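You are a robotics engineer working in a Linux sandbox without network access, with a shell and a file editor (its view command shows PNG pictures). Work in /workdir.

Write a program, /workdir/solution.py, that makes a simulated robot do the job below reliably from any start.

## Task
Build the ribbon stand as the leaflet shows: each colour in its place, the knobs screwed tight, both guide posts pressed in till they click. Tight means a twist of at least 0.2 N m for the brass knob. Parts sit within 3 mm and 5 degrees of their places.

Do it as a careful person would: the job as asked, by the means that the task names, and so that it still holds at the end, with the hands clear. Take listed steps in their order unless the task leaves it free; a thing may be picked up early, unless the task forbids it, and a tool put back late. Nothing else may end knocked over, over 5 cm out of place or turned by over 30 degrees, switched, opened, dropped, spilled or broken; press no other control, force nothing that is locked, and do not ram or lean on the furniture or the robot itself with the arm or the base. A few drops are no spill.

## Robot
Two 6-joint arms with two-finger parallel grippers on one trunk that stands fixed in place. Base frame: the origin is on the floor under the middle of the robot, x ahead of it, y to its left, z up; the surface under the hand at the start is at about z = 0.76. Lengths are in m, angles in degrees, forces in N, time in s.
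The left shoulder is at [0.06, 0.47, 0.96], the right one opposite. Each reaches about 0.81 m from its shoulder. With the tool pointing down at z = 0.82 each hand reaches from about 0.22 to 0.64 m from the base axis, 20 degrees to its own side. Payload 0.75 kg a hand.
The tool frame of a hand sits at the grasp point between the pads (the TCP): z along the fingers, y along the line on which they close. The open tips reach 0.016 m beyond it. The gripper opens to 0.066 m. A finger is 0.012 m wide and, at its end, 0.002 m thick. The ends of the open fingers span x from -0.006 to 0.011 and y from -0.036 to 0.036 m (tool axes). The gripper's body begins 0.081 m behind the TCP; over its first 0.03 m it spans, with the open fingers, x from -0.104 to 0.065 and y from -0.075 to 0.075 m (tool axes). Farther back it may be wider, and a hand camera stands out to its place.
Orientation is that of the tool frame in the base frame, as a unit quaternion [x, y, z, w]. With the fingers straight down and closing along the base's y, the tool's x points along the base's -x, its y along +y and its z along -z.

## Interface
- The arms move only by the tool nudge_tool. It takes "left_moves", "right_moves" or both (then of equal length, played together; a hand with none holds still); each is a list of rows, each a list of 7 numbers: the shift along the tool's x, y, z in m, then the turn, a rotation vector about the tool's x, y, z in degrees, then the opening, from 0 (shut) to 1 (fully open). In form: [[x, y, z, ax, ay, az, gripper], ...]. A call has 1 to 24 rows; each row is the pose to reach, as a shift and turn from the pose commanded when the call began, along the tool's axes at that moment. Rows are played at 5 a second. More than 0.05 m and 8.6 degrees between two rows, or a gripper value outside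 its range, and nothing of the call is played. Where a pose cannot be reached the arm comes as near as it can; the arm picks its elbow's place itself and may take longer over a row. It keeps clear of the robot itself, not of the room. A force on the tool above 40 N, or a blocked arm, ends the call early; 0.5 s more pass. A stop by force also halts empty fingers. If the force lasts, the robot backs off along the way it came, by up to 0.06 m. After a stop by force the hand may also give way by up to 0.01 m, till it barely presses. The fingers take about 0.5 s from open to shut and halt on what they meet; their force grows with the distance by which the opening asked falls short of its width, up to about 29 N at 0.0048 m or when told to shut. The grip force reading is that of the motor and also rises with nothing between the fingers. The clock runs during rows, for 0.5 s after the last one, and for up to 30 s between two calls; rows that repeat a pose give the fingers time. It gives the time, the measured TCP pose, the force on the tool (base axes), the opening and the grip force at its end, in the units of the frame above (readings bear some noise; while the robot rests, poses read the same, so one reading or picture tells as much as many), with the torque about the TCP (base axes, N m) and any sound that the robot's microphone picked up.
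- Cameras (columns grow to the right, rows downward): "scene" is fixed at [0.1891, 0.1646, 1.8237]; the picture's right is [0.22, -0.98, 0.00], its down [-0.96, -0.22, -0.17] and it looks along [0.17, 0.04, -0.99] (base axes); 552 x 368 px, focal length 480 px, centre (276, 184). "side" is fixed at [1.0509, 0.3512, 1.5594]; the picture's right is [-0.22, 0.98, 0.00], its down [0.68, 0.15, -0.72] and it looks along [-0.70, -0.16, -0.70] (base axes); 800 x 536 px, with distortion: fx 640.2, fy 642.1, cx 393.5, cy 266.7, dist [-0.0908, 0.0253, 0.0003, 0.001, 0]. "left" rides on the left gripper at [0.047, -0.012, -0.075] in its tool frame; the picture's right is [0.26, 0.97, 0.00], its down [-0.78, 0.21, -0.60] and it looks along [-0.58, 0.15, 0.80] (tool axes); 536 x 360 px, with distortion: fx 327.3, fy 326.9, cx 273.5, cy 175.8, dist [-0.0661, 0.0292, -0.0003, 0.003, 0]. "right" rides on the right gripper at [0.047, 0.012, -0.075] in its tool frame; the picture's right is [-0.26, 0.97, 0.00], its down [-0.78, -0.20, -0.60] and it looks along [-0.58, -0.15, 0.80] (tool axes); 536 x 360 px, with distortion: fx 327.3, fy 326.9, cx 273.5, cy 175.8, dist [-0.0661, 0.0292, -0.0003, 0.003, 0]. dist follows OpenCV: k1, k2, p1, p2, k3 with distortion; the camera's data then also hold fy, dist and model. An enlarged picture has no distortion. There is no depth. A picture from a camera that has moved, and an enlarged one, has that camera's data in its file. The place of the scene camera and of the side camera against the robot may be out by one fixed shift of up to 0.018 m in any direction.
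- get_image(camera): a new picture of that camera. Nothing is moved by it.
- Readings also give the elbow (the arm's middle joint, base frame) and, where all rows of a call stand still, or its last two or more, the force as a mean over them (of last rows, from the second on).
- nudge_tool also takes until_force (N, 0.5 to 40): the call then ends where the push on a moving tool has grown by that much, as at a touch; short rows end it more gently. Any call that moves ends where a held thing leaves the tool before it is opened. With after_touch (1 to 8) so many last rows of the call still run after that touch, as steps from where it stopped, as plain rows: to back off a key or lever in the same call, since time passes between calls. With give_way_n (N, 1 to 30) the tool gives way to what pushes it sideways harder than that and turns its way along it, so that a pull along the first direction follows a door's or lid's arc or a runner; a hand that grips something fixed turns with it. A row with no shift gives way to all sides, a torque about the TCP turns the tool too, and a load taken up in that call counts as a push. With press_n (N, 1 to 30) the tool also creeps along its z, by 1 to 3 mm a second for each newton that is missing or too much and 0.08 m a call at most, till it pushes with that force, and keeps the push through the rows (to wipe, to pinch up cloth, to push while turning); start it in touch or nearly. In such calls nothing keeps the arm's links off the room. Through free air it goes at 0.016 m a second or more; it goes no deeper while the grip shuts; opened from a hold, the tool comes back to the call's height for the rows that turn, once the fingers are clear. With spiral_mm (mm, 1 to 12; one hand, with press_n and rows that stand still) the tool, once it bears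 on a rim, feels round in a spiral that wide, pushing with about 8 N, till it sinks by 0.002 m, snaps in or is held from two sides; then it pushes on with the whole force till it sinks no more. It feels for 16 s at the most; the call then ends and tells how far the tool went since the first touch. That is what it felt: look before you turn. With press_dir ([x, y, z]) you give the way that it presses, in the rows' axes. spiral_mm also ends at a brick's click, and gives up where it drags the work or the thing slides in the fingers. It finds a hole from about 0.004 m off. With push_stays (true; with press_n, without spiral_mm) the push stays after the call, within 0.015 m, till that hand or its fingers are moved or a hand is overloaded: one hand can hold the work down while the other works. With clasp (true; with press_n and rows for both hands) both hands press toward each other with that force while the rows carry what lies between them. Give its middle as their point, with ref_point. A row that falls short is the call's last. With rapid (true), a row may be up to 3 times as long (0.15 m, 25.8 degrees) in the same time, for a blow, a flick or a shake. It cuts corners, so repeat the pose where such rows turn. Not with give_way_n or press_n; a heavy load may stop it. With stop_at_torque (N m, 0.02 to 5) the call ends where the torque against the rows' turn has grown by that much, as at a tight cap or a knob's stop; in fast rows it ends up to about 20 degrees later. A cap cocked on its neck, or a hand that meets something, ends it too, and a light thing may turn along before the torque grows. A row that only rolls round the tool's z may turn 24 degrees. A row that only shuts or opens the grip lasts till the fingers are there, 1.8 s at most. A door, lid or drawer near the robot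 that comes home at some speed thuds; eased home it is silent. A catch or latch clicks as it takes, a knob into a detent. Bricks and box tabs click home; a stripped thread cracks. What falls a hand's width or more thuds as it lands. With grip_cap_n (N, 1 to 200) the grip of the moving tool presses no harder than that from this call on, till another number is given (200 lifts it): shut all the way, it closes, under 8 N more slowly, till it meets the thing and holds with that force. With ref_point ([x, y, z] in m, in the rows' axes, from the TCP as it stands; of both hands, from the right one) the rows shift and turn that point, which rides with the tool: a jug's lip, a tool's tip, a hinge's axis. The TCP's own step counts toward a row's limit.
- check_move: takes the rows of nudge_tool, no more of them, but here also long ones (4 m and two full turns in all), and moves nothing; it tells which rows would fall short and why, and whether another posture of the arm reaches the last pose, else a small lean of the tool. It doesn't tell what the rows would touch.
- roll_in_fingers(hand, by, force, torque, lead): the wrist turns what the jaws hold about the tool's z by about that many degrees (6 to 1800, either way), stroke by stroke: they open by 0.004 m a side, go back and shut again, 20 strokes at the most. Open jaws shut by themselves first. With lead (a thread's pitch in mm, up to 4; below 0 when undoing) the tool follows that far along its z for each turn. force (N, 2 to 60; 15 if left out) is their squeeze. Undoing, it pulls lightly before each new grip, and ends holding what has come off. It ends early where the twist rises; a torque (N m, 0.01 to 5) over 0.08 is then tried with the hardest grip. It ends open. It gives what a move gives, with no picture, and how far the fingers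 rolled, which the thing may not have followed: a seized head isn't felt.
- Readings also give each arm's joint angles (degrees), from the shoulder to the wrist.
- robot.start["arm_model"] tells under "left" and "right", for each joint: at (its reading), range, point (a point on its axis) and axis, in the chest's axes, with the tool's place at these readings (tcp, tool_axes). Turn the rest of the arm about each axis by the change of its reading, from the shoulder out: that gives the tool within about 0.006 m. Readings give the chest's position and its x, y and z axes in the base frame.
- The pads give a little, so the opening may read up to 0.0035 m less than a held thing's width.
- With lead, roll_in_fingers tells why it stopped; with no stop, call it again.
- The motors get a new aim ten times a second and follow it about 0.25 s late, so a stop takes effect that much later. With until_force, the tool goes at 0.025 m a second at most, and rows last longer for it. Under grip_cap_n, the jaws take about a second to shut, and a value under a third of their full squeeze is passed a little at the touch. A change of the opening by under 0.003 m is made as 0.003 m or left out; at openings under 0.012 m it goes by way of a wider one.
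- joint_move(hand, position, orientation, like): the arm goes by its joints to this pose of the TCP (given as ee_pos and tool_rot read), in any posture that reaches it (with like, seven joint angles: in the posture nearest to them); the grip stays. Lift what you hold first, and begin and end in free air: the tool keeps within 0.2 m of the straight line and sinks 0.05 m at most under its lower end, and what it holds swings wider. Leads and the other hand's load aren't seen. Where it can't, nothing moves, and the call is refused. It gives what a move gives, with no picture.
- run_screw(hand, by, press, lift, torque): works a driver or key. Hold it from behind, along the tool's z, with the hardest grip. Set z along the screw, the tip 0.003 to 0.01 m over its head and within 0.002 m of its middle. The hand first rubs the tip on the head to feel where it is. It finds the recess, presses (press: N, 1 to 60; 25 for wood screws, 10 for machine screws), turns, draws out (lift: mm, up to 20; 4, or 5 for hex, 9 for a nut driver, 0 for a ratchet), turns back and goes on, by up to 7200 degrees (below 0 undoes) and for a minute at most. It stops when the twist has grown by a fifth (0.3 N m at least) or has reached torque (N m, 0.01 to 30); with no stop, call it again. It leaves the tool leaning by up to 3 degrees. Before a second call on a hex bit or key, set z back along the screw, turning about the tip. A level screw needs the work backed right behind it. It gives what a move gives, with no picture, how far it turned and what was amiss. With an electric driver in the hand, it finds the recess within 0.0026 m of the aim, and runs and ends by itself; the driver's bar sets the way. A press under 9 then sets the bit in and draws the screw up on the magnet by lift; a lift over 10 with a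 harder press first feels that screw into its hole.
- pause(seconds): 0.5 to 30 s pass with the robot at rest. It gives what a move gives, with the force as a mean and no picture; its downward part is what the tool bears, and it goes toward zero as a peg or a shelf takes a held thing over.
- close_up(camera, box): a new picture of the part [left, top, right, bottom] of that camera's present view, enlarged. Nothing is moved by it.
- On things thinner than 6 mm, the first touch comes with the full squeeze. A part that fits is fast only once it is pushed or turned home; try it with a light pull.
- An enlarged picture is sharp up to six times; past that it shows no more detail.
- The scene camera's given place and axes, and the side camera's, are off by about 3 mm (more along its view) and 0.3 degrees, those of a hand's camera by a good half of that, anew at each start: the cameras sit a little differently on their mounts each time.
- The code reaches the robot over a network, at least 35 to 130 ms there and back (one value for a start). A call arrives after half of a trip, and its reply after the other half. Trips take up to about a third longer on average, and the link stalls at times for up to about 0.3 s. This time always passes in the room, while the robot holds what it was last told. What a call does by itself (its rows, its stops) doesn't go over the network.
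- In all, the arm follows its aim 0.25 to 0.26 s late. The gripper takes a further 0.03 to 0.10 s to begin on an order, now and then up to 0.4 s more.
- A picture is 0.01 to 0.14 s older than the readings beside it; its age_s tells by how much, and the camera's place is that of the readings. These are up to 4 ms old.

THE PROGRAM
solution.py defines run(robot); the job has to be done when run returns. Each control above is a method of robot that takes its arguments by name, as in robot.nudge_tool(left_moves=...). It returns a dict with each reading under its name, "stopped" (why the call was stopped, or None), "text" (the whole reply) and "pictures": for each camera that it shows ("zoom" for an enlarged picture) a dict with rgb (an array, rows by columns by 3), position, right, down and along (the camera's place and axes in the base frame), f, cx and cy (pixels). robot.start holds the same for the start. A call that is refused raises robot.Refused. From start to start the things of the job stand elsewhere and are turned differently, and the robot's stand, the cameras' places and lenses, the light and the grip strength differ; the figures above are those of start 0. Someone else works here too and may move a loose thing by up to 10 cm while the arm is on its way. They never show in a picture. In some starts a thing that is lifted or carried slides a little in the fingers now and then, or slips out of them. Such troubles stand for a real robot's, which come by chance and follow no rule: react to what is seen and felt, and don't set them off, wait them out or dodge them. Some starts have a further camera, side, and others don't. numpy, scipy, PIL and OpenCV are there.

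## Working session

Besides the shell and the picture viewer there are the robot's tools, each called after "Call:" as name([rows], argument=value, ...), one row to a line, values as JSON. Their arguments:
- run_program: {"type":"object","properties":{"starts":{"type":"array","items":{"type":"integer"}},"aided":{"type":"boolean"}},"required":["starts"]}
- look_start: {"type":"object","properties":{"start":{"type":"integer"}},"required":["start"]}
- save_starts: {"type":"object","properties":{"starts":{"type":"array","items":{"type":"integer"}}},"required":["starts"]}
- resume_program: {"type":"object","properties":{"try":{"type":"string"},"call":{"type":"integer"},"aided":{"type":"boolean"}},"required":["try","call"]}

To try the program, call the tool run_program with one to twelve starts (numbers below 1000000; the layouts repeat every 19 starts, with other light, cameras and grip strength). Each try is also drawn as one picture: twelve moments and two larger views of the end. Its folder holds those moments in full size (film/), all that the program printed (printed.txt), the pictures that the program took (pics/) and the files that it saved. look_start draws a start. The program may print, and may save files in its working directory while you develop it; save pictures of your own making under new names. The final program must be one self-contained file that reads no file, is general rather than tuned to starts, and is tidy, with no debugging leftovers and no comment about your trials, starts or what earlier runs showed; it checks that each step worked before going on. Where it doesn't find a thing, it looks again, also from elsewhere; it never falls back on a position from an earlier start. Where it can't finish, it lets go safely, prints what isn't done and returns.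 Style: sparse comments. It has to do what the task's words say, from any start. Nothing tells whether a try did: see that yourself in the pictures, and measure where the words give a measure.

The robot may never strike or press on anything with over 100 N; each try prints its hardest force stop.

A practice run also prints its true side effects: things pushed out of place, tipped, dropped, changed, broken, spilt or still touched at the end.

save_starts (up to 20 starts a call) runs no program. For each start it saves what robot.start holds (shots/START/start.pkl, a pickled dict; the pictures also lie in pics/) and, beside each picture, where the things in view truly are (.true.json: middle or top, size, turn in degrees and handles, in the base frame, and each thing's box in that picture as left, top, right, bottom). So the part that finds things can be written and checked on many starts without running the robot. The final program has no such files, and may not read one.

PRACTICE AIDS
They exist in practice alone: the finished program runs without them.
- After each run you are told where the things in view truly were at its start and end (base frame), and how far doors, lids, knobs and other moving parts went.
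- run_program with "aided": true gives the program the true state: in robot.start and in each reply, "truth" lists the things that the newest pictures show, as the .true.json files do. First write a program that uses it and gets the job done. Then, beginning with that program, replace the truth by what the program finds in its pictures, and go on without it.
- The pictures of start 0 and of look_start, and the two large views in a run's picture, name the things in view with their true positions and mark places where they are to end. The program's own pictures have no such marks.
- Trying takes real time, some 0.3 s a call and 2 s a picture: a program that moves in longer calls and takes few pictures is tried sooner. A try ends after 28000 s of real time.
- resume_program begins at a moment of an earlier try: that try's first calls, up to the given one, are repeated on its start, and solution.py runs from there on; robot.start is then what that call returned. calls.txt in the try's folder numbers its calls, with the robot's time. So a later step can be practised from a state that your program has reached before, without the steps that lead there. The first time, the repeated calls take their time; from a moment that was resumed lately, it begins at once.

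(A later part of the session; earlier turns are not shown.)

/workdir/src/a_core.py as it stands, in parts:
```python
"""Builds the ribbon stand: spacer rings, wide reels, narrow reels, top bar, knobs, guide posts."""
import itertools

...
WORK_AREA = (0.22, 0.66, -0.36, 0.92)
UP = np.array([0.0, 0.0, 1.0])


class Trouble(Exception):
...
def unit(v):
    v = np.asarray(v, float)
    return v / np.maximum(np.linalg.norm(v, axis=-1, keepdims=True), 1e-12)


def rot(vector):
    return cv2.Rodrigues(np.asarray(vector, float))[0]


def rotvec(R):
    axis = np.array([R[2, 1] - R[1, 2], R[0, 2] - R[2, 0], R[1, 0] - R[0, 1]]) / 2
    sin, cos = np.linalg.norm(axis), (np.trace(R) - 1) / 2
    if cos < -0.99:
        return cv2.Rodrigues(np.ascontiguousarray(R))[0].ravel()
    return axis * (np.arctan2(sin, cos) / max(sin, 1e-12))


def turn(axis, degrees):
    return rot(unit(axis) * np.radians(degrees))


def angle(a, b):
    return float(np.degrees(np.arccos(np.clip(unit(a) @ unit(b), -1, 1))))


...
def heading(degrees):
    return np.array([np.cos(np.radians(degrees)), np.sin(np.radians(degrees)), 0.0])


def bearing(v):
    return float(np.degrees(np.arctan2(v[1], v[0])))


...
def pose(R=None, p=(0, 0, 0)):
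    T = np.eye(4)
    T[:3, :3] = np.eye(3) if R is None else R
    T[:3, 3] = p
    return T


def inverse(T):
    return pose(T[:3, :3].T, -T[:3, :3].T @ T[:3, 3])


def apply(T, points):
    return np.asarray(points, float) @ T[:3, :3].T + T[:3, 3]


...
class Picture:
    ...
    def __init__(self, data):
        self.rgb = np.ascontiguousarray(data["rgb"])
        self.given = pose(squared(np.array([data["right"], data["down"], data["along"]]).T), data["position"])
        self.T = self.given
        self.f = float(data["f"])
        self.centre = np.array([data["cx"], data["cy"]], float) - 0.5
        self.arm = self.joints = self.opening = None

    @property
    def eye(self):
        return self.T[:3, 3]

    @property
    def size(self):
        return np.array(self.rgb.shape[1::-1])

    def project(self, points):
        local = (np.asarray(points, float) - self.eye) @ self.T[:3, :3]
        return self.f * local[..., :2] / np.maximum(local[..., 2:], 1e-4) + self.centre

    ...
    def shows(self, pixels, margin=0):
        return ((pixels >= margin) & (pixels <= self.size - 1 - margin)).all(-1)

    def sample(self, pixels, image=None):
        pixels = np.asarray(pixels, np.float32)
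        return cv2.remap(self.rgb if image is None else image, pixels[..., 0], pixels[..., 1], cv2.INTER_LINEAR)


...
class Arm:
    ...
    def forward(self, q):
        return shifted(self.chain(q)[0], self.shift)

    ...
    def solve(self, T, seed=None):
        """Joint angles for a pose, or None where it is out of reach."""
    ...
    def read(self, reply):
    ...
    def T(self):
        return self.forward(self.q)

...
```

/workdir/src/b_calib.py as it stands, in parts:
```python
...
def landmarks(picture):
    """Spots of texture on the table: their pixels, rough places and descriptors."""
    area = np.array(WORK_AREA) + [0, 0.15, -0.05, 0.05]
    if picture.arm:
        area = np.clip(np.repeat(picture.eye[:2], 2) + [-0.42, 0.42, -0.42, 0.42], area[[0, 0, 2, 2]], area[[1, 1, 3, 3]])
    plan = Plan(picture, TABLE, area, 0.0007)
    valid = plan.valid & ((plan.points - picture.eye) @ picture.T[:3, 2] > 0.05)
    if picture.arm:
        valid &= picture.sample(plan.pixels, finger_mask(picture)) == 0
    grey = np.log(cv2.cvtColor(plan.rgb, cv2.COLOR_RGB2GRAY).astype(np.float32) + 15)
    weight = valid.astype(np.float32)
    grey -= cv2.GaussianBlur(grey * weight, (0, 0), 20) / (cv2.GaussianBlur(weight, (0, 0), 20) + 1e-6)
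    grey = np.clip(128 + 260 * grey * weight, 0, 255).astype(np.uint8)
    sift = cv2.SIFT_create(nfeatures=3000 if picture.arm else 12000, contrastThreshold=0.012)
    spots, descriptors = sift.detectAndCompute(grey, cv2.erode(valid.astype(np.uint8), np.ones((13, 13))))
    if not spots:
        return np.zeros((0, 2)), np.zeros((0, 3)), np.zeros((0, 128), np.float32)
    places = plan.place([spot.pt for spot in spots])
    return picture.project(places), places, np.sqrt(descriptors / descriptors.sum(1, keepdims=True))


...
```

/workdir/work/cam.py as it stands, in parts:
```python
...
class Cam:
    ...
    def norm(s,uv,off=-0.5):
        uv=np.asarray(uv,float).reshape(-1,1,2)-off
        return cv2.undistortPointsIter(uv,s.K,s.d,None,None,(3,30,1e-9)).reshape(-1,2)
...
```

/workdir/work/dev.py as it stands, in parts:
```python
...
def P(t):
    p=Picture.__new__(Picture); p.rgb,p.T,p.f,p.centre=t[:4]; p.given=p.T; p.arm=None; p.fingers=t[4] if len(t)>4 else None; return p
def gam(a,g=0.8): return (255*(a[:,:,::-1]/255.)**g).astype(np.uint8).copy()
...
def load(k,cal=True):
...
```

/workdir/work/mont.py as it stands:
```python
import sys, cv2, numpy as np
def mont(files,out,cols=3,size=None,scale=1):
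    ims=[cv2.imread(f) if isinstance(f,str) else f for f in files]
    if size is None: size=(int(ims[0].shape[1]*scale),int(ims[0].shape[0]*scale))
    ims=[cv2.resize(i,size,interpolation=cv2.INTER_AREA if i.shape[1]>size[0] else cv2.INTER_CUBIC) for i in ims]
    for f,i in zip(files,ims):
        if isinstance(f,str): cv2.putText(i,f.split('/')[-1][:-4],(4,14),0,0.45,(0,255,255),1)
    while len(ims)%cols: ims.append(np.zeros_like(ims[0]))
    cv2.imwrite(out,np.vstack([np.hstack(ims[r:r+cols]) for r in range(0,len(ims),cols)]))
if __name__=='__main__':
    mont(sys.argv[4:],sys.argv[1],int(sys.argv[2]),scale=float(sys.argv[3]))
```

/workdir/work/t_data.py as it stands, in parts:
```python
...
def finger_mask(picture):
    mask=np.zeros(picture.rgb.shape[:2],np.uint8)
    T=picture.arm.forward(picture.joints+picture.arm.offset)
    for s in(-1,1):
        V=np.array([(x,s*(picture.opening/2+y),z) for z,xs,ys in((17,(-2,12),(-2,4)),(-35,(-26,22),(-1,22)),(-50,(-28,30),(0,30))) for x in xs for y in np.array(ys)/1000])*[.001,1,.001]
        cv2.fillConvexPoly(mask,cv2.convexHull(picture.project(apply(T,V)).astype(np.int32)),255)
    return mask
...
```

View /workdir/work/b.png

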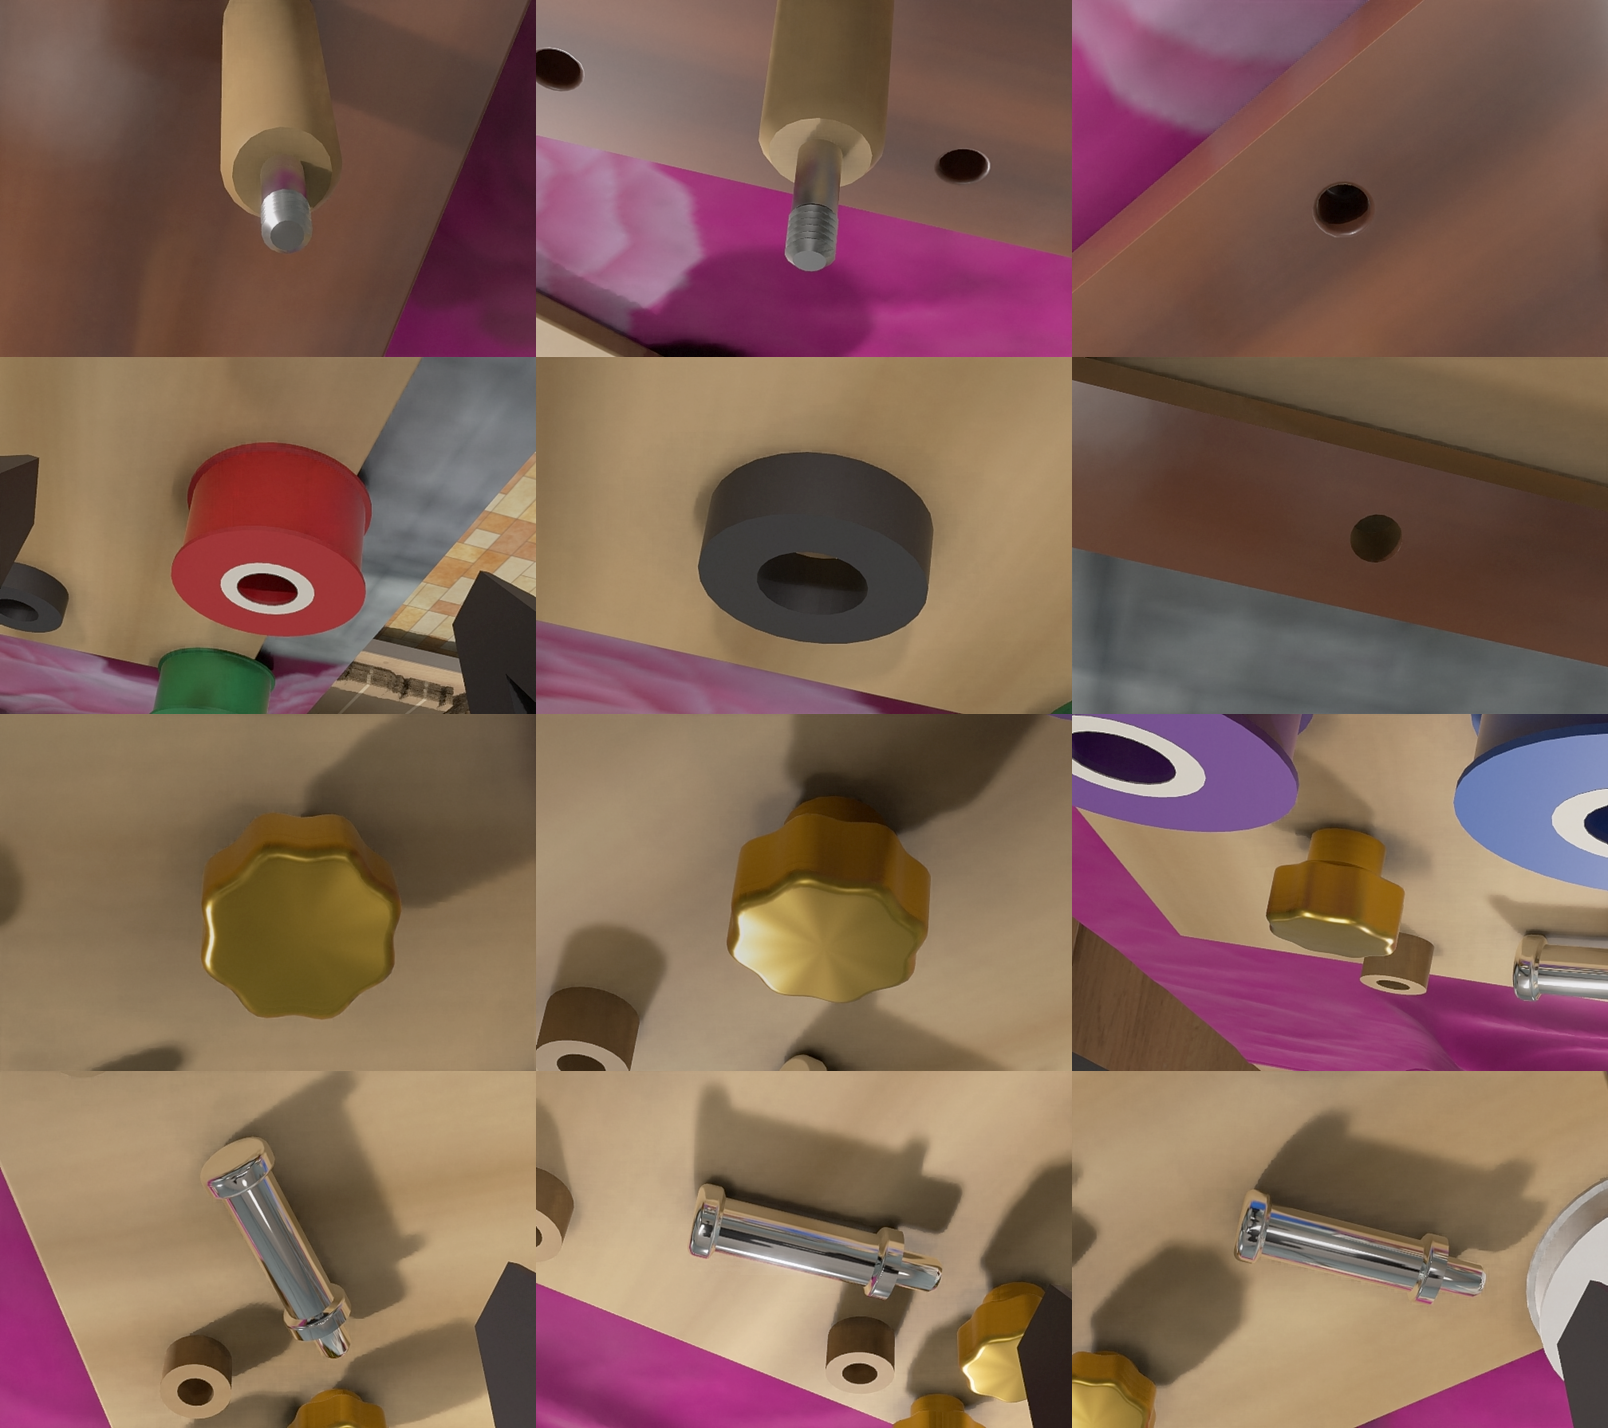

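```bash
cd /workdir; cat > src/c_model.py <<'EOF'


# ---------------------------------------------------------------- shapes

class Shape:
    """Solids and visible edges of a thing in its own frame, given in mm."""

    def __init__(self, rods=(), blocks=(), circles=(), lobes=()):
        self.rods = np.reshape(rods, (-1, 5)) / 1000  # x, y, radius, low, high
        self.blocks = np.reshape(blocks, (-1, 4)) / 1000  # half length, half width, low, high
        lines = [(np.zeros((0, 3)),) * 2]
        for x, y, radius, z, *wave in np.reshape(circles, (-1, 4)).tolist() + list(lobes):
            count = int(max(16, 3 * radius))
            phase = (np.arange(count)[:, None] + [0, 0.01]) * 2 * np.pi / count
            reach = radius + (wave[0] * np.cos(wave[1] * phase) if wave else 0)
            points = np.stack([x + reach * np.cos(phase), y + reach * np.sin(phase), z + 0 * phase], -1) / 1000
            lines.append((points[:, 0], unit(points[:, 1] - points[:, 0])))
        for a, b, low, high in self.blocks:
            corners = np.array(list(itertools.product((-a, a), (-b, b), (low, high))))
            lines += [self.segment(p, q, 0.005) for p, q in itertools.combinations(corners, 2) if (p != q).sum() == 1]
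        self.lines = [np.vstack(part) for part in zip(*lines)]
        boxes = [(-a, -b, low, a, b, high) for a, b, low, high in self.blocks]
        boxes += [(x - r, y - r, low, x + r, y + r, high) for x, y, r, low, high in self.rods]
        self.low, self.high = np.min(boxes, 0)[:3], np.max(boxes, 0)[3:]
        self.middle, self.radius = (self.low + self.high) / 2, np.linalg.norm(self.high - self.low) / 2

    @staticmethod
    def segment(a, b, step):
        count = int(np.linalg.norm(b - a) / step) + 1
        return a + (np.arange(count)[:, None] + 0.5) / count * (b - a), np.tile(unit(b - a), (count, 1))

    def edges(self, eye):
        """Points and directions of the edges, with the rods' outlines as seen from an eye."""
        lines = [self.lines]
        for x, y, radius, low, high in self.rods:
            way = eye - [x, y, 0]
            if np.hypot(*way[:2]) > 1.5 * radius:
                for side in (-1, 1):
                    foot = [x, y, 0] + radius * heading(
                        bearing(way) + side * np.degrees(np.arccos(radius / np.hypot(*way[:2]))))
                    lines.append(self.segment(foot + UP * low, foot + UP * high, 0.002))
        return [np.vstack(part) for part in zip(*lines)]

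    def distance(self, points):
        x, y, z = np.moveaxis(points, -1, 0)
        solids = [(np.hypot(x - a, y - b) - r, np.maximum(low - z, z - high)) for a, b, r, low, high in self.rods]
        solids += [(np.abs(x) - a, np.abs(y) - b, np.maximum(low - z, z - high)) for a, b, low, high in self.blocks]
        return np.min([np.sqrt(sum(np.maximum(d, 0) ** 2 for d in sides)) + np.minimum(np.max(sides, 0), 0)
                       for sides in solids], 0)


def reel_shape(height):
    return Shape(rods=[(0, 0, 28, 0, 1.2), (0, 0, 26.5, 1.2, height - 1.2), (0, 0, 28, height - 1.2, height)],
                 circles=[(0, 0, 28, 0), (0, 0, 28, height), (0, 0, 13.75, height), (0, 0, 8.7, height)])


# The base's y points from the row of holes to the row of spindles.
SPINDLES = [(-80, 18), (0, 18), (80, 18)]
HOLES = [(-40, -38), (40, -38)]
BASE = Shape(blocks=[(125, 60, 0, 20)],
             rods=[(x, y, *size) for x, y in SPINDLES for size in ((8, 20, 77), (6.5, 77, 80), (3, 80, 95))],
             circles=[(x, y, *size) for x, y in SPINDLES for size in ((8, 20), (6.5, 80), (2, 96))]
             + [(x, y, 4.6, 19.3) for x, y in HOLES])
RING = Shape(rods=[(0, 0, 18, 0, 11)], circles=[(0, 0, 18, 0), (0, 0, 18, 11), (0, 0, 8.65, 11)])
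WIDE_REEL, NARROW_REEL = reel_shape(29), reel_shape(16)
BAR = Shape(blocks=[(102, 12, 0, 10)], circles=[(x, 0, 3.7, 10) for x, _ in SPINDLES])
KNOB = Shape(rods=[(0, 0, 8, 0, 9), (0, 0, 12.7, 9, 20)], circles=[(0, 0, 8, 0)],
             lobes=[(0, 0, 13.4, 9, 0.6, 8), (0, 0, 12.9, 20.5, 0.6, 8)])
POST = Shape(rods=[(0, 0, 4, 0, 10), (0, 0, 8, 10, 14), (0, 0, 6, 14, 52.5), (0, 0, 8, 52.5, 56.5)],
             circles=[(0, 0, 3.3, 0), (0, 0, 8, 10), (0, 0, 8, 14), (0, 0, 8, 52.5), (0, 0, 7.5, 57)])
HOLDER = Shape(rods=[(0, 0, 9, 0, 12)], circles=[(0, 0, 9, 0), (0, 0, 9, 12), (0, 0, 4.6, 12)])


class Thing:
    def __init__(self, name, shape, T=None):
        self.name, self.shape, self.T = name, shape, T

    @property
    def middle(self):
        return apply(self.T, self.shape.middle)

    @property
    def axis(self):
        return self.T[:3, 2]

    def at(self, T):
        return Thing(self.name, self.shape, T)


def clearance(points, things, enough=0.02):
    """The distance of each point from the nearest thing, up to a distance that is enough."""
    result = np.full(points.shape[:-1], enough)
    for thing in things:
        local = apply(inverse(thing.T), points)
        near = ((local > thing.shape.low - enough) & (local < thing.shape.high + enough)).all(-1)
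        if near.any():
            result[near] = np.minimum(result[near], thing.shape.distance(local[near]))
    return result


# ---------------------------------------------------------------- fitting shapes to pictures

class Evidence:
    """The colour steps that pictures show across a thing's visible edges. Moves are in mm and degrees."""
    PEAKS = 6

    def __init__(self, thing, pictures, others, reach):
        parts = [self.gather(thing, picture, others, reach) for picture in pictures]
        self.slopes, self.offsets, self.strengths = (np.vstack(part) for part in zip(*parts))
        self.count = len(self.slopes)

    def gather(self, thing, picture, others, reach):
        points, ways = thing.shape.edges(apply(inverse(thing.T), picture.eye))
        points, ways = apply(thing.T, points), ways @ thing.T[:3, :3].T
        rays = unit(picture.eye - points)
        sight = points[:, None] + np.geomspace(0.0008, 0.1, 30)[:, None] * rays[:, None]
        pixels = picture.project(points)
        seen = picture.shows(pixels, 4) & (np.abs((rays * ways).sum(1)) < 0.95)
        seen[seen] = clearance(sight[seen], [thing, *others], 0.001).min(1) > -0.0002
        seen &= picture.sample(pixels[None], picture.hidden)[0] == 0
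        if not seen.any():
            return np.zeros((0, 6)), np.zeros((0, self.PEAKS)), np.zeros((0, self.PEAKS))
        points, ways, rays, pixels = points[seen], ways[seen], rays[seen], pixels[seen]
        across = unit(np.cross(rays, ways))
        along = unit(picture.project(points + 0.001 * ways) - pixels)
        normal = along[:, ::-1] * [1, -1]
        scale = ((picture.project(points + 0.001 * across) - pixels) * normal).sum(1)
        step = max(0.5, np.median(np.abs(scale)) / 8)
        half = int(reach * np.median(np.abs(scale)) / step) + 6
        spots = pixels[:, None] + step * np.arange(-half, half + 1)[:, None] * normal[:, None]
        profile = np.mean([picture.sample(spots + 2 * k * step * along[:, None], picture.smooth)
                           for k in range(-2, 3)], 0)
        change = np.linalg.norm(profile[:, 2:] - profile[:, :-2], axis=2) / (profile[:, 1:-1].mean(2) + 30)
        change *= (picture.sample(spots, picture.hidden) == 0)[:, 1:-1] & picture.shows(spots, 3)[:, 1:-1]
        before, here, after = change[:, :-2], change[:, 1:-1], change[:, 2:]
        peaks = np.where((here > before) & (here >= after) & (before * after > 0), here, 0)
        offsets = np.arange(2 - half, half - 1) + (after - before) / np.maximum(4 * here - 2 * (before + after), 1e-6)
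        count = max(self.PEAKS, int(reach))
        best = np.argsort(-peaks, axis=1)[:, :count]
        peaks, offsets = np.take_along_axis(peaks, best, 1), np.take_along_axis(offsets, best, 1)
        slopes = np.c_[across, np.cross(1000 * (points - thing.middle), across) * np.pi / 180]
        return slopes, offsets * step / scale[:, None], peaks ** 2 / (peaks ** 2 + 0.06 ** 2)

    def likeness(self, moves, blur):
        miss = self.offsets - (moves @ self.slopes.T)[..., None]
        return self.strengths * np.exp(-0.5 * np.minimum((miss / blur) ** 2, 50))

    def support(self, moves, blur=0.4):
        return self.likeness(moves, blur).max(-1).sum(-1) / max(self.count, 1)

    def settle(self, move, blurs, stiffness, home):
        for blur in np.repeat(blurs, 3):
            share = self.likeness(move, blur) * self.strengths
            share *= 0.1 / blur ** 2 / (share.sum(1, keepdims=True) + 0.15)
            move = np.linalg.solve(self.slopes.T @ (self.slopes * share.sum(1, keepdims=True)) + stiffness,
                                   self.slopes.T @ (share * self.offsets).sum(1) + stiffness @ home)
        return move
EOF
cat > /tmp/x.py <<'EOF'
import re
s=open('/workdir/src/c_model.py').read()
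s=s.replace('''        parts = [self.gather(thing, picture, others, reach) for picture in pictures]
''','''        self.depth = max(6, int(reach))
        parts = [self.gather(thing, picture, others, reach) for picture in pictures]
''').replace('''    PEAKS = 6
''','').replace('self.PEAKS)), np.zeros((0, self.PEAKS','self.depth)), np.zeros((0, self.depth').replace('''        count = max(self.PEAKS, int(reach))
''','').replace('[:, :count]','[:, :self.depth]')
s+='''

def fit(thing, pictures, others, spread, axes=np.eye(3)):
    """The pose that suits the pictures best, and the share of its edges that they show.

    spread tells how far off the thing's pose may be along and about the axes, in mm and degrees.
    """
    root = np.kron(np.eye(2), axes) * np.maximum(spread, 0.01)
    stiffness, first = np.linalg.inv(root @ root.T), thing
    random = np.random.default_rng(0)

    def moved(thing, move):
        R = rot(np.radians(move[3:]))
        return thing.at(pose(R, thing.middle + move[:3] / 1000 - R @ thing.middle) @ thing.T)

    def home(thing):
        return np.r_[1000 * (first.middle - thing.middle), np.degrees(rotvec(first.T[:3, :3] @ thing.T[:3, :3].T))]

    reach = min(2.5 * max(*spread[:3], 12 * thing.shape.radius * max(spread[3:])) + 1.5, 16)
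    evidence, trials = Evidence(thing, pictures, others, reach), []
    guesses = random.normal(size=(int(150 * reach), 6)) @ root.T
    scores = np.concatenate([evidence.support(part, 0.9) for part in np.array_split(guesses, int(reach))])
    for guess in [np.zeros(6), *guesses[np.argsort(-scores)[:int(reach / 2) + 2]]]:
        trial = moved(thing, evidence.settle(guess, [1.0, 0.6], stiffness, np.zeros(6)))
        if any(np.abs(home(trial) - home(other)).max() < 0.7 for _, other, _ in trials):
            continue
        for blurs in ([0.7, 0.5], [0.35, 0.25]):
            close = Evidence(trial, pictures, others, 2.5)
            move = close.settle(np.zeros(6), blurs, stiffness, home(trial))
            trial = moved(trial, move)
        support = close.support(move) if close.count >= 25 else 0
        trials.append((support - 0.004 * home(trial) @ stiffness @ home(trial), trial, support))
    _, best, support = max(trials, key=lambda trial: trial[0])
    return best.T, support
'''
open('/workdir/src/c_model.py','w').write(s)
s=open('/workdir/src/a_core.py').read()
s=s.replace('''    @property
    def eye(self):''','''    @functools.cached_property
    def smooth(self):
        return cv2.GaussianBlur(self.rgb.astype(np.float32), (0, 0), 0.7)

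    @functools.cached_property
    def hidden(self):
        """The pixels that show the fingers, or nothing."""
        mask = cv2.dilate(np.uint8(~self.rgb.any(-1)), np.ones((5, 5)))
        if self.arm:
            tool = self.arm.forward(self.joints + self.arm.offset)
            for side in (-1, 1):
                corners = [(x, side * (500 * self.opening + y), z) for z, xs, ys in FINGER for x in xs for y in ys]
                hull = cv2.convexHull(self.project(apply(tool, np.array(corners) / 1000)).astype(np.int32))
                cv2.fillConvexPoly(mask, hull, 1)
        return mask * np.uint8(255)

    @property
    def eye(self):''').replace('import itertools','import functools\nimport itertools').replace('''UP = np.array([0.0, 0.0, 1.0])
''','''UP = np.array([0.0, 0.0, 1.0])
FINGER = ((17, (-2, 12), (-2, 4)), (-35, (-26, 22), (-1, 22)), (-50, (-28, 30), (0, 30)))
''')
open('/workdir/src/a_core.py','w').write(s)
s=open('/workdir/src/b_calib.py').read()
s=s.replace('''& ((plan.points - picture.eye) @ picture.T[:3, 2] > 0.05)
    if picture.arm:
        valid &= picture.sample(plan.pixels, finger_mask(picture)) == 0
''','''& ((plan.points - picture.eye) @ picture.T[:3, 2] > 0.05)
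    valid &= picture.sample(plan.pixels, picture.hidden) == 0
''')
open('/workdir/src/b_calib.py','w').write(s)
EOF
python3 /tmp/x.py
cat >> work/dev.py <<'EOF'
def log(*a): print(*a)
def draw(p,things,others=(),scale=1,crop=None,g=0.8):
    im=gam(p.rgb,g)
    o=np.zeros(2)
    if crop:
        c=p.project(things[0].middle); h=int(crop*p.f/np.linalg.norm(p.eye-things[0].middle)); o=np.round(c-h).astype(int)
        im=cv2.warpAffine(im,np.float32([[1,0,-o[0]],[0,1,-o[1]]]),(2*h,2*h)); scale=scale/(2*h)
    im=cv2.resize(im,None,fx=scale,fy=scale,interpolation=cv2.INTER_CUBIC)
    for t in things:
        pts,w=t.shape.edges(apply(inverse(t.T),p.eye)); pts=apply(t.T,pts); rays=unit(p.eye-pts)
        sight=pts[:,None]+np.geomspace(0.0008,0.1,30)[:,None]*rays[:,None]
        seen=clearance(sight,[*things,*others],0.001).min(1)>-0.0002
        px=p.project(pts); hid=p.sample(px[None],p.hidden)[0]>0
        for q,hh in zip(px[seen],hid[seen]):
            if np.abs(q).max()<1e4: cv2.circle(im,tuple((((q-o+0.5)*scale-0.5)*16).astype(int).tolist()),16,(0,0,255) if hh else (0,255,0),-1,cv2.LINE_AA,4)
    return im
EOF
cat > work/v6.py <<'EOF'
exec(open('/workdir/work/dev.py').read())
d=pickle.load(open('/workdir/runs/009_start13/log.pkl','rb'))
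off=np.array([-.0033,.0045,-.001]); ims=[]
lie=lambda yaw:np.array([np.cross(UP,heading(yaw)),UP,heading(yaw)]).T
for name,shape,p,R,ks,spread in [('red',WIDE_REEL,[.342,.627,.768],None,['red0','red1'],[4,4,3,3,3,0]),('ring',RING,[.425,.713,.768],None,['ring0','ring1'],[4,4,3,3,3,0]),
   ('purple',NARROW_REEL,[.372,.106,.768],None,['purple0','purple1'],[4,4,3,3,3,0]),('knob',KNOB,[.395,.038,.768],None,['knob0','knob1'],[4,4,3,3,3,20]),
   ('post',POST,[.46,-.005,.776]-0.0285*heading(-168),lie(-168),['post0','post1'],[3,3,2,3,3,3]),('base',BASE,[.472,.291,.76],turn(UP,25),['spindle0','spindle1','spindle2','spindle3','hole0','hole1'],[3,3,2,0.3,0.3,1])]:
    th=Thing(name,shape,pose(R,np.array(p)+off)); pics=[P(d[k]) for k in ks]
    t=time.time(); T,s=fit(th,pics,[],spread); print(name,(T[:3,3]-p)*1000,T[:3,2],round(s,2),round(time.time()-t,2))
    for q in pics: T1,s=fit(th,[q],[],spread); print('    ',(T1[:3,3]-T[:3,3])*1000,round(angle(T1[:3,2],T[:3,2]),1),round(s,2))
    ims+=[draw(q,[th.at(T)]) for q in pics]
mont(ims[:4]+ims[6:14],'/workdir/work/b.png',3)
EOF
python3 work/v6.py
```

```text
red [-3.07  4.08 -0.11] [-0.    0.01  1.  ] 0.84 0.15
     [ 0.22  0.07 -0.08] 0.1 0.86
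     [-0.15  0.06 -0.12] 0.0 0.87
ring [-3.74  4.89 -1.49] [-0.    0.01  1.  ] 0.9 0.06
     [0.08 0.07 0.04] 0.3 0.91
     [-0.05 -0.17  0.06] 0.1 0.9
purple [0.82 3.5  0.37] [-0.  0.  1.] 0.87 0.1
     [ 0.11 -0.03  0.04] 0.1 0.89
     [-0.05  0.77  0.25] 0.2 0.92
knob [1.04 4.98 1.04] [ 0.01 -0.02  1.  ] 0.72 0.11
     [-0.63 -0.14  0.66] 1.0 0.8
     [ 0.24  0.05 -0.03] 0.6 0.72
post [ 1.67  5.29 -0.67] [-0.98 -0.21  0.02] 0.71 0.11
     [ 0.89 -0.02 -1.35] 0.3 0.77
     [ 0.61 -1.97 -1.56] 0.9 0.81
base [-2.77  3.65  2.01] [-0.  0.  1.] 0.59 0.15
     [ 0.38  0.3  -1.41] 0.1 0.87
     [ 3.11  0.18 -0.91] 0.3 0.65
     [ 2.82  0.64 -2.05] 0.2 0.74
     [-0.55  1.03 -1.94] 0.2 0.84
     [ 1.54  1.76 -2.69] 0.1 0.65
     [ 1.88 -0.23 -2.49] 0.2 0.59
```

View /workdir/work/b.png

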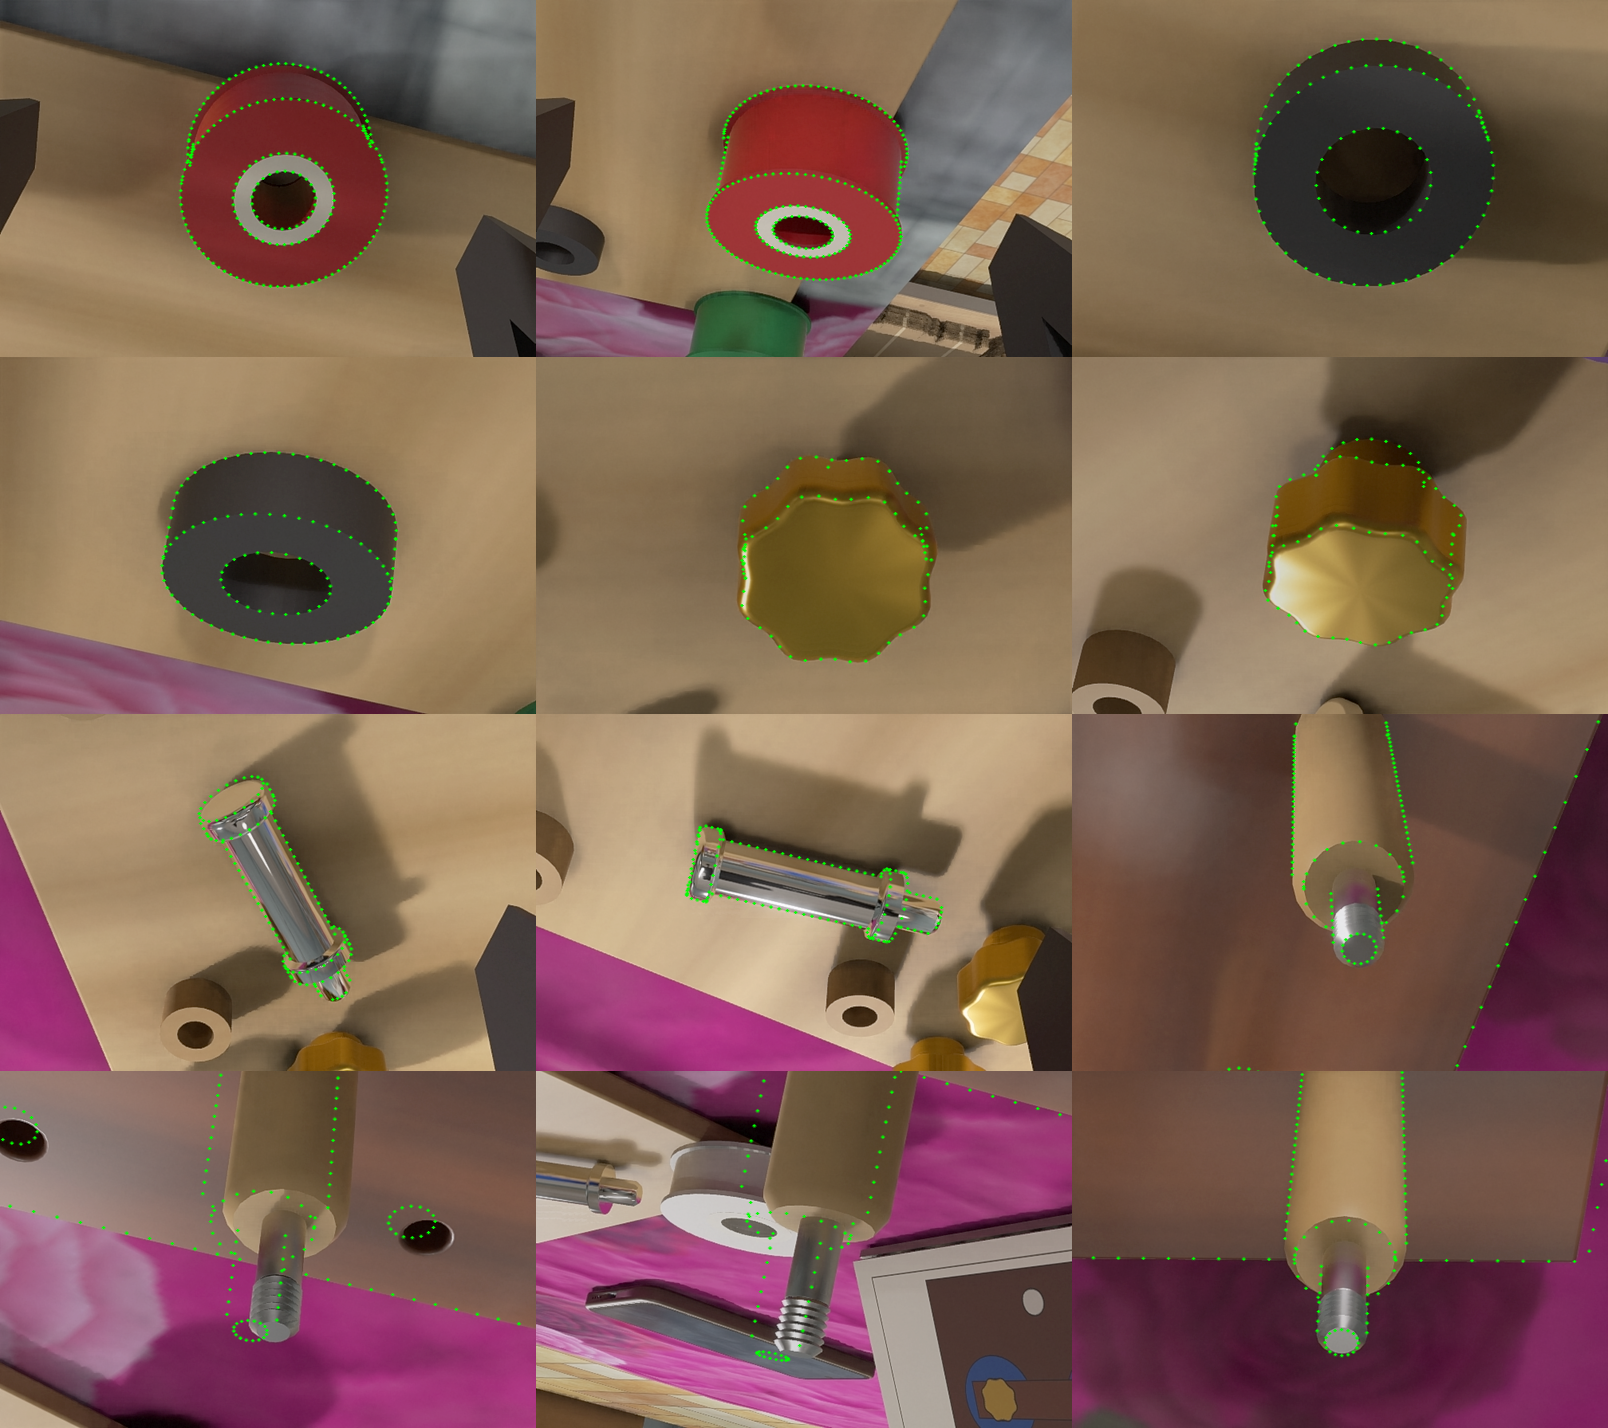

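```bash
cd /workdir; cat > work/v7.py <<'EOF'
exec(open('/workdir/work/dev.py').read())
SP=Shape(rods=[(0,0,8,20,77),(6.5*0,0,6.5,77,80),(0,0,3,80,95)],circles=[(0,0,8,20),(0,0,6.5,80),(0,0,2,96)])
BL=Shape(blocks=[(125,60,0,20)]); HO=Shape(rods=[(0,0,.1,18,19)],circles=[(0,0,4.6,19.3)])
BB=Shape(blocks=[(102,12,0,10)]); BH=Shape(rods=[(0,0,.1,8,9)],circles=[(0,0,3.7,10)])
out=[]
for k in (0,2,4,5,7,9,10,14,16):
    arms,O,pics,truth,z=load(k); pics=[p for p in pics if p.arm is None or p.arm.name=='left']
    t=[t for t in truth if 'base' in t['name']][0]
    b=Thing('b',BL,pose(turn(UP,t['yaw']),[*t['centre'][:2],z])); b.T,s=fit(b,pics[:1],[],[5,5,1,0.1,0.1,1]); b.T,s=fit(b,pics,[],[1,1,1,0.1,0.1,.3])
    r=[1000*(b.T[2,3]-z),s]
    for sh,ps in((SP,SPINDLES),(HO,HOLES)):
        for x,y in ps:
            q=Thing('s',sh,b.T@pose(None,[x/1000,y/1000,0])); T,s=fit(q,pics,[b] if sh is SP else [],[3,3,1,0.1,0.1,0]); r+=list(1000*(inverse(b.T)@T)[:3,3])
    t=[t for t in truth if 'bar' in t['name']][0]
    b=Thing('b',BB,pose(turn(UP,t['yaw']),[*t['centre'][:2],z+.016])); b.T,s=fit(b,pics[:1],[],[5,5,1,0.1,0.1,1]); b.T,s=fit(b,pics,[],[1,1,1,0.1,0.1,.3])
    r+=[1000*(b.T[2,3]-z)]
    for x in(-80,0,80):
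        q=Thing('s',BH,b.T@pose(None,[x/1000,0,0])); T,s=fit(q,pics,[],[3,3,.3,0.1,0.1,0]); r+=list(1000*(inverse(b.T)@T)[:2,3])
    out.append(r); print(np.array(r).round(1))
print(np.median(out,0))
EOF
python3 work/v7.py
```

```text
[  2.7   0.6 -82.1  17.9  -0.5   0.   18.   -0.8  81.6  17.9  -0.7 -41.2 -39.9   0.6  41.2 -40.   -0.2  16.5 -82.4  -0.   -0.6  -0.3  82.   -0.1]
[  2.8   0.6 -82.5  18.   -0.6   0.   18.2   0.2  82.   18.4   0.5 -41.2 -39.9   0.6  41.  -39.9   0.5  17.1 -82.5  -0.3   0.5  -0.6  81.4  -0.1]
[  2.7   0.5 -81.8  18.3   0.2   0.2  17.9  -0.5  82.3  18.1  -0.3 -41.1 -39.9   0.   40.5 -40.2   0.3  15.9 -80.9   1.   -0.6  -0.3  82.3   0.2]
[  2.8   0.6 -82.   18.   -0.2   0.1  18.3  -1.   82.3  18.1  -1.  -41.  -40.3   0.1  41.2 -39.9  -0.   16.3 -81.7  -0.5  -1.1  -0.   81.1  -0.2]
[  2.7   0.7 -82.1  18.2  -1.3  -0.2  18.3  -0.8  81.7  18.4  -0.8 -41.  -39.7   1.2  41.  -39.8   1.2  17.4 -82.5  -0.4  -0.9  -0.3  81.2  -0.6]
[  3.8   0.6 -82.   17.8  -0.2   0.1  17.8  -0.9  82.1  17.9  -1.4 -41.  -39.8   0.7  41.2 -40.1  -0.1  16.7 -81.5  -0.2  -0.7   0.   81.5  -0.3]
[  3.1   0.6 -82.4  18.3   0.2  -0.3  18.3  -0.8  82.   18.4  -0.9 -41.1 -40.2   0.3  41.  -40.3   0.1  16.7 -82.5  -0.4  -0.3  -0.5  82.3  -0.1]
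[  1.9   0.5 -82.4  18.3   0.5  -0.1  18.2   0.6  82.   18.   -0.1 -40.9 -39.7   0.8  40.9 -39.9   0.6  17.1 -82.7  -0.1  -1.    0.2  81.5  -0.3]
[  2.3   0.5 -81.6  18.1   0.4   0.2  17.8  -0.2  82.2  17.8   0.5 -40.5 -40.3  -0.   41.3 -40.3  -0.4  15.9 -82.1  -0.4   0.7   0.1  80.5   0.3]
[  2.75   0.6  -82.09  18.09  -0.18   0.02  18.16  -0.79  81.98  18.11  -0.7  -41.02 -39.87   0.56  41.05 -40.     0.14  16.68 -82.36  -0.33  -0.62  -0.32  81.47  -0.15]
```

```bash
cd /workdir; sed -i 's/SPINDLES = .*/SPINDLES = [(-82, 18), (0, 18), (82, 18)]/; s/^HOLES = .*/HOLES = [(-41, -40), (41, -40)]/' src/c_model.py
cat > work/v8.py <<'EOF'
exec(open('/workdir/work/dev.py').read())
d=pickle.load(open('/workdir/runs/009_start13/log.pkl','rb'))
off=np.array([-.0033,.0045,-.001])
def tune(name,make,x,T,pics,spread,steps=(0.8,0.4,0.2,0.1)):
    x=dict(x); T,s=fit(Thing('',make(**x),T),pics,[],spread)
    Ts=[T]*len(pics); st=np.diag(1/np.array([.3,.3,.3,.1,.1,.3])**2)
    def score(x):
        sh=make(**x); tot=0
        for p in pics:
            e=Evidence(Thing('',sh,T),[p],[],2.5); m=e.settle(np.zeros(6),[.5,.3,.2],st,np.zeros(6)); tot+=e.support(m,0.25)
        return tot/len(pics)
    for step in steps:
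        for rep in range(2):
            best=score(x)
            for k in x:
                for dd in(step,-step):
                    for _ in range(4):
                        y=dict(x); y[k]+=dd; s=score(y)
                        if s>best: x,best=y,s
                        else: break
            T,_=fit(Thing('',make(**x),T),pics,[],np.minimum(spread,1))
    print(name,{k:round(v,2) for k,v in x.items()},round(best,2),T[:3,3]*1000); return Thing('',make(**x),T)
def base(h,w,l,r1,z1,r2,z2,r3,z3,r4,z4,rh,zh):
    return Shape(blocks=[(l,w,0,h)],rods=[(x,y,*s) for x,y in SPINDLES for s in((r1,h,z1),(r2,z1,z2),(r3,z2,z3))],circles=[(x,y,*s) for x,y in SPINDLES for s in((r1,h),(r1,z1),(r2,z2),(r4,z4))]+[(x,y,rh,zh) for x,y in HOLES])
ks=['spindle0','spindle1','spindle2','spindle3','hole0','hole1']; pics=[P(d[k+w]) for w in('','_w') for k in ks]
th=tune('base',base,dict(h=22,w=60,l=125,r1=8,z1=77,r2=6.5,z2=80,r3=3,z3=95,r4=2,z4=96,rh=4.6,zh=21.3),pose(turn(UP,25),[.472,.291,.76]+off),pics,[3,3,1,.2,.2,1])
ims=[draw(p,[th]) for p in pics[:6]]
def knob(r0,z1,r1,a1,r2,z2,a2): return Shape(rods=[(0,0,r0,0,z1),(0,0,r1-a1,z1,z2-.5)],circles=[(0,0,r0,0)],lobes=[(0,0,r1,z1,a1,8),(0,0,r2,z2,a2,8)])
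pics=[P(d[k]) for k in('knob0','knob1','knob2')]
th=tune('knob',knob,dict(r0=8,z1=9,r1=13.4,a1=.6,r2=12.9,z2=20.5,a2=.6),pose(None,[.396,.043,.768]),pics,[3,3,2,1,1,20]); ims+=[draw(p,[th]) for p in pics]
def post(r0,z0,r1,z1,z2,r2,z3,r3,r4,z4): return Shape(rods=[(0,0,r1,z0,z1),(0,0,8,z1,z2),(0,0,r2,z2,z3),(0,0,r3,z3,z4-.7)],circles=[(0,0,r0,z0),(0,0,8,z1),(0,0,8,z2),(0,0,r3,z3),(0,0,r4,z4)])
lie=lambda yaw:np.array([np.cross(UP,heading(yaw)),UP,heading(yaw)]).T
for n,p,y in(('post',[.4617,0,.776],-168),('postb',[.515,.0755,.776],-136)):
    pics=[P(d[n+k]) for k in'012']
    th=tune(n,post,dict(r0=3.3,z0=0,r1=4,z1=10,z2=14,r2=6,z3=52.5,r3=8,r4=7.5,z4=57),pose(lie(y),p-0.0285*heading(y)),pics,[3,3,2,2,2,2]); ims+=[draw(p,[th]) for p in pics]
def reel(r,h,rb,rh,ri,f): return Shape(rods=[(0,0,r,0,f),(0,0,rb,f,h-f),(0,0,r,h-f,h)],circles=[(0,0,r,0),(0,0,r,h),(0,0,rh,h),(0,0,ri,h)])
tune('red',reel,dict(r=28,h=29,rb=26.5,rh=13.75,ri=8.7,f=1.2),pose(None,[.342,.627,.768]+off),[P(d['red'+k]) for k in'01'],[3,3,2,1,1,0],(.2,.1,.05))
tune('purple',reel,dict(r=28,h=16,rb=26.5,rh=13.75,ri=8.7,f=1.2),pose(None,[.373,.110,.768]),[P(d['purple'+k]) for k in'01'],[3,3,2,1,1,0],(.2,.1,.05))
def ring(r,h,ri): return Shape(rods=[(0,0,r,0,h)],circles=[(0,0,r,0),(0,0,r,h),(0,0,ri,h)])
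tune('ring',ring,dict(r=18,h=11,ri=8.65),pose(None,[.425,.713,.768]+off),[P(d['ring'+k]) for k in'01'],[3,3,2,1,1,0],(.2,.1,.05))
mont(ims,'/workdir/work/b.png',3)
EOF
python3 work/v8.py
```

```text
base {'h': 21.0, 'w': 60, 'l': 124.8, 'r1': 8, 'z1': 77.6, 'r2': 6.5, 'z2': 79.6, 'r3': 2.8, 'z3': 97.2, 'r4': 2, 'z4': 96.4, 'rh': 4.6, 'zh': 20.8} 0.64 [471.42 295.8  761.4 ]
knob {'r0': 8, 'z1': 9.3, 'r1': 13.5, 'a1': 0.6, 'r2': 12.8, 'z2': 20.9, 'a2': 0.6} 0.69 [396.6   42.67 768.29]
post {'r0': 3.1, 'z0': 0.2, 'r1': 4, 'z1': 10.9, 'z2': 15.0, 'r2': 6, 'z3': 52.0, 'r3': 7.9, 'r4': 7.1, 'z4': 56.8} 0.74 [489.7    6.64 776.47]
postb {'r0': 2.5, 'z0': 4.0, 'r1': 3.5, 'z1': 10.9, 'z2': 14.9, 'r2': 5.8, 'z3': 51.9, 'r3': 7.5, 'r4': 6.3, 'z4': 57} 0.7 [537.05  96.83 776.35]
red {'r': 28, 'h': 28.95, 'rb': 26.4, 'rh': 13.7, 'ri': 8.65, 'f': 1.45} 0.84 [338.94 631.09 767.94]
purple {'r': 28.1, 'h': 15.95, 'rb': 26.15, 'rh': 13.65, 'ri': 8.65, 'f': 1.95} 0.9 [372.83 109.51 768.42]
ring {'r': 18, 'h': 11, 'ri': 8.7} 0.89 [421.26 717.88 766.51]
```

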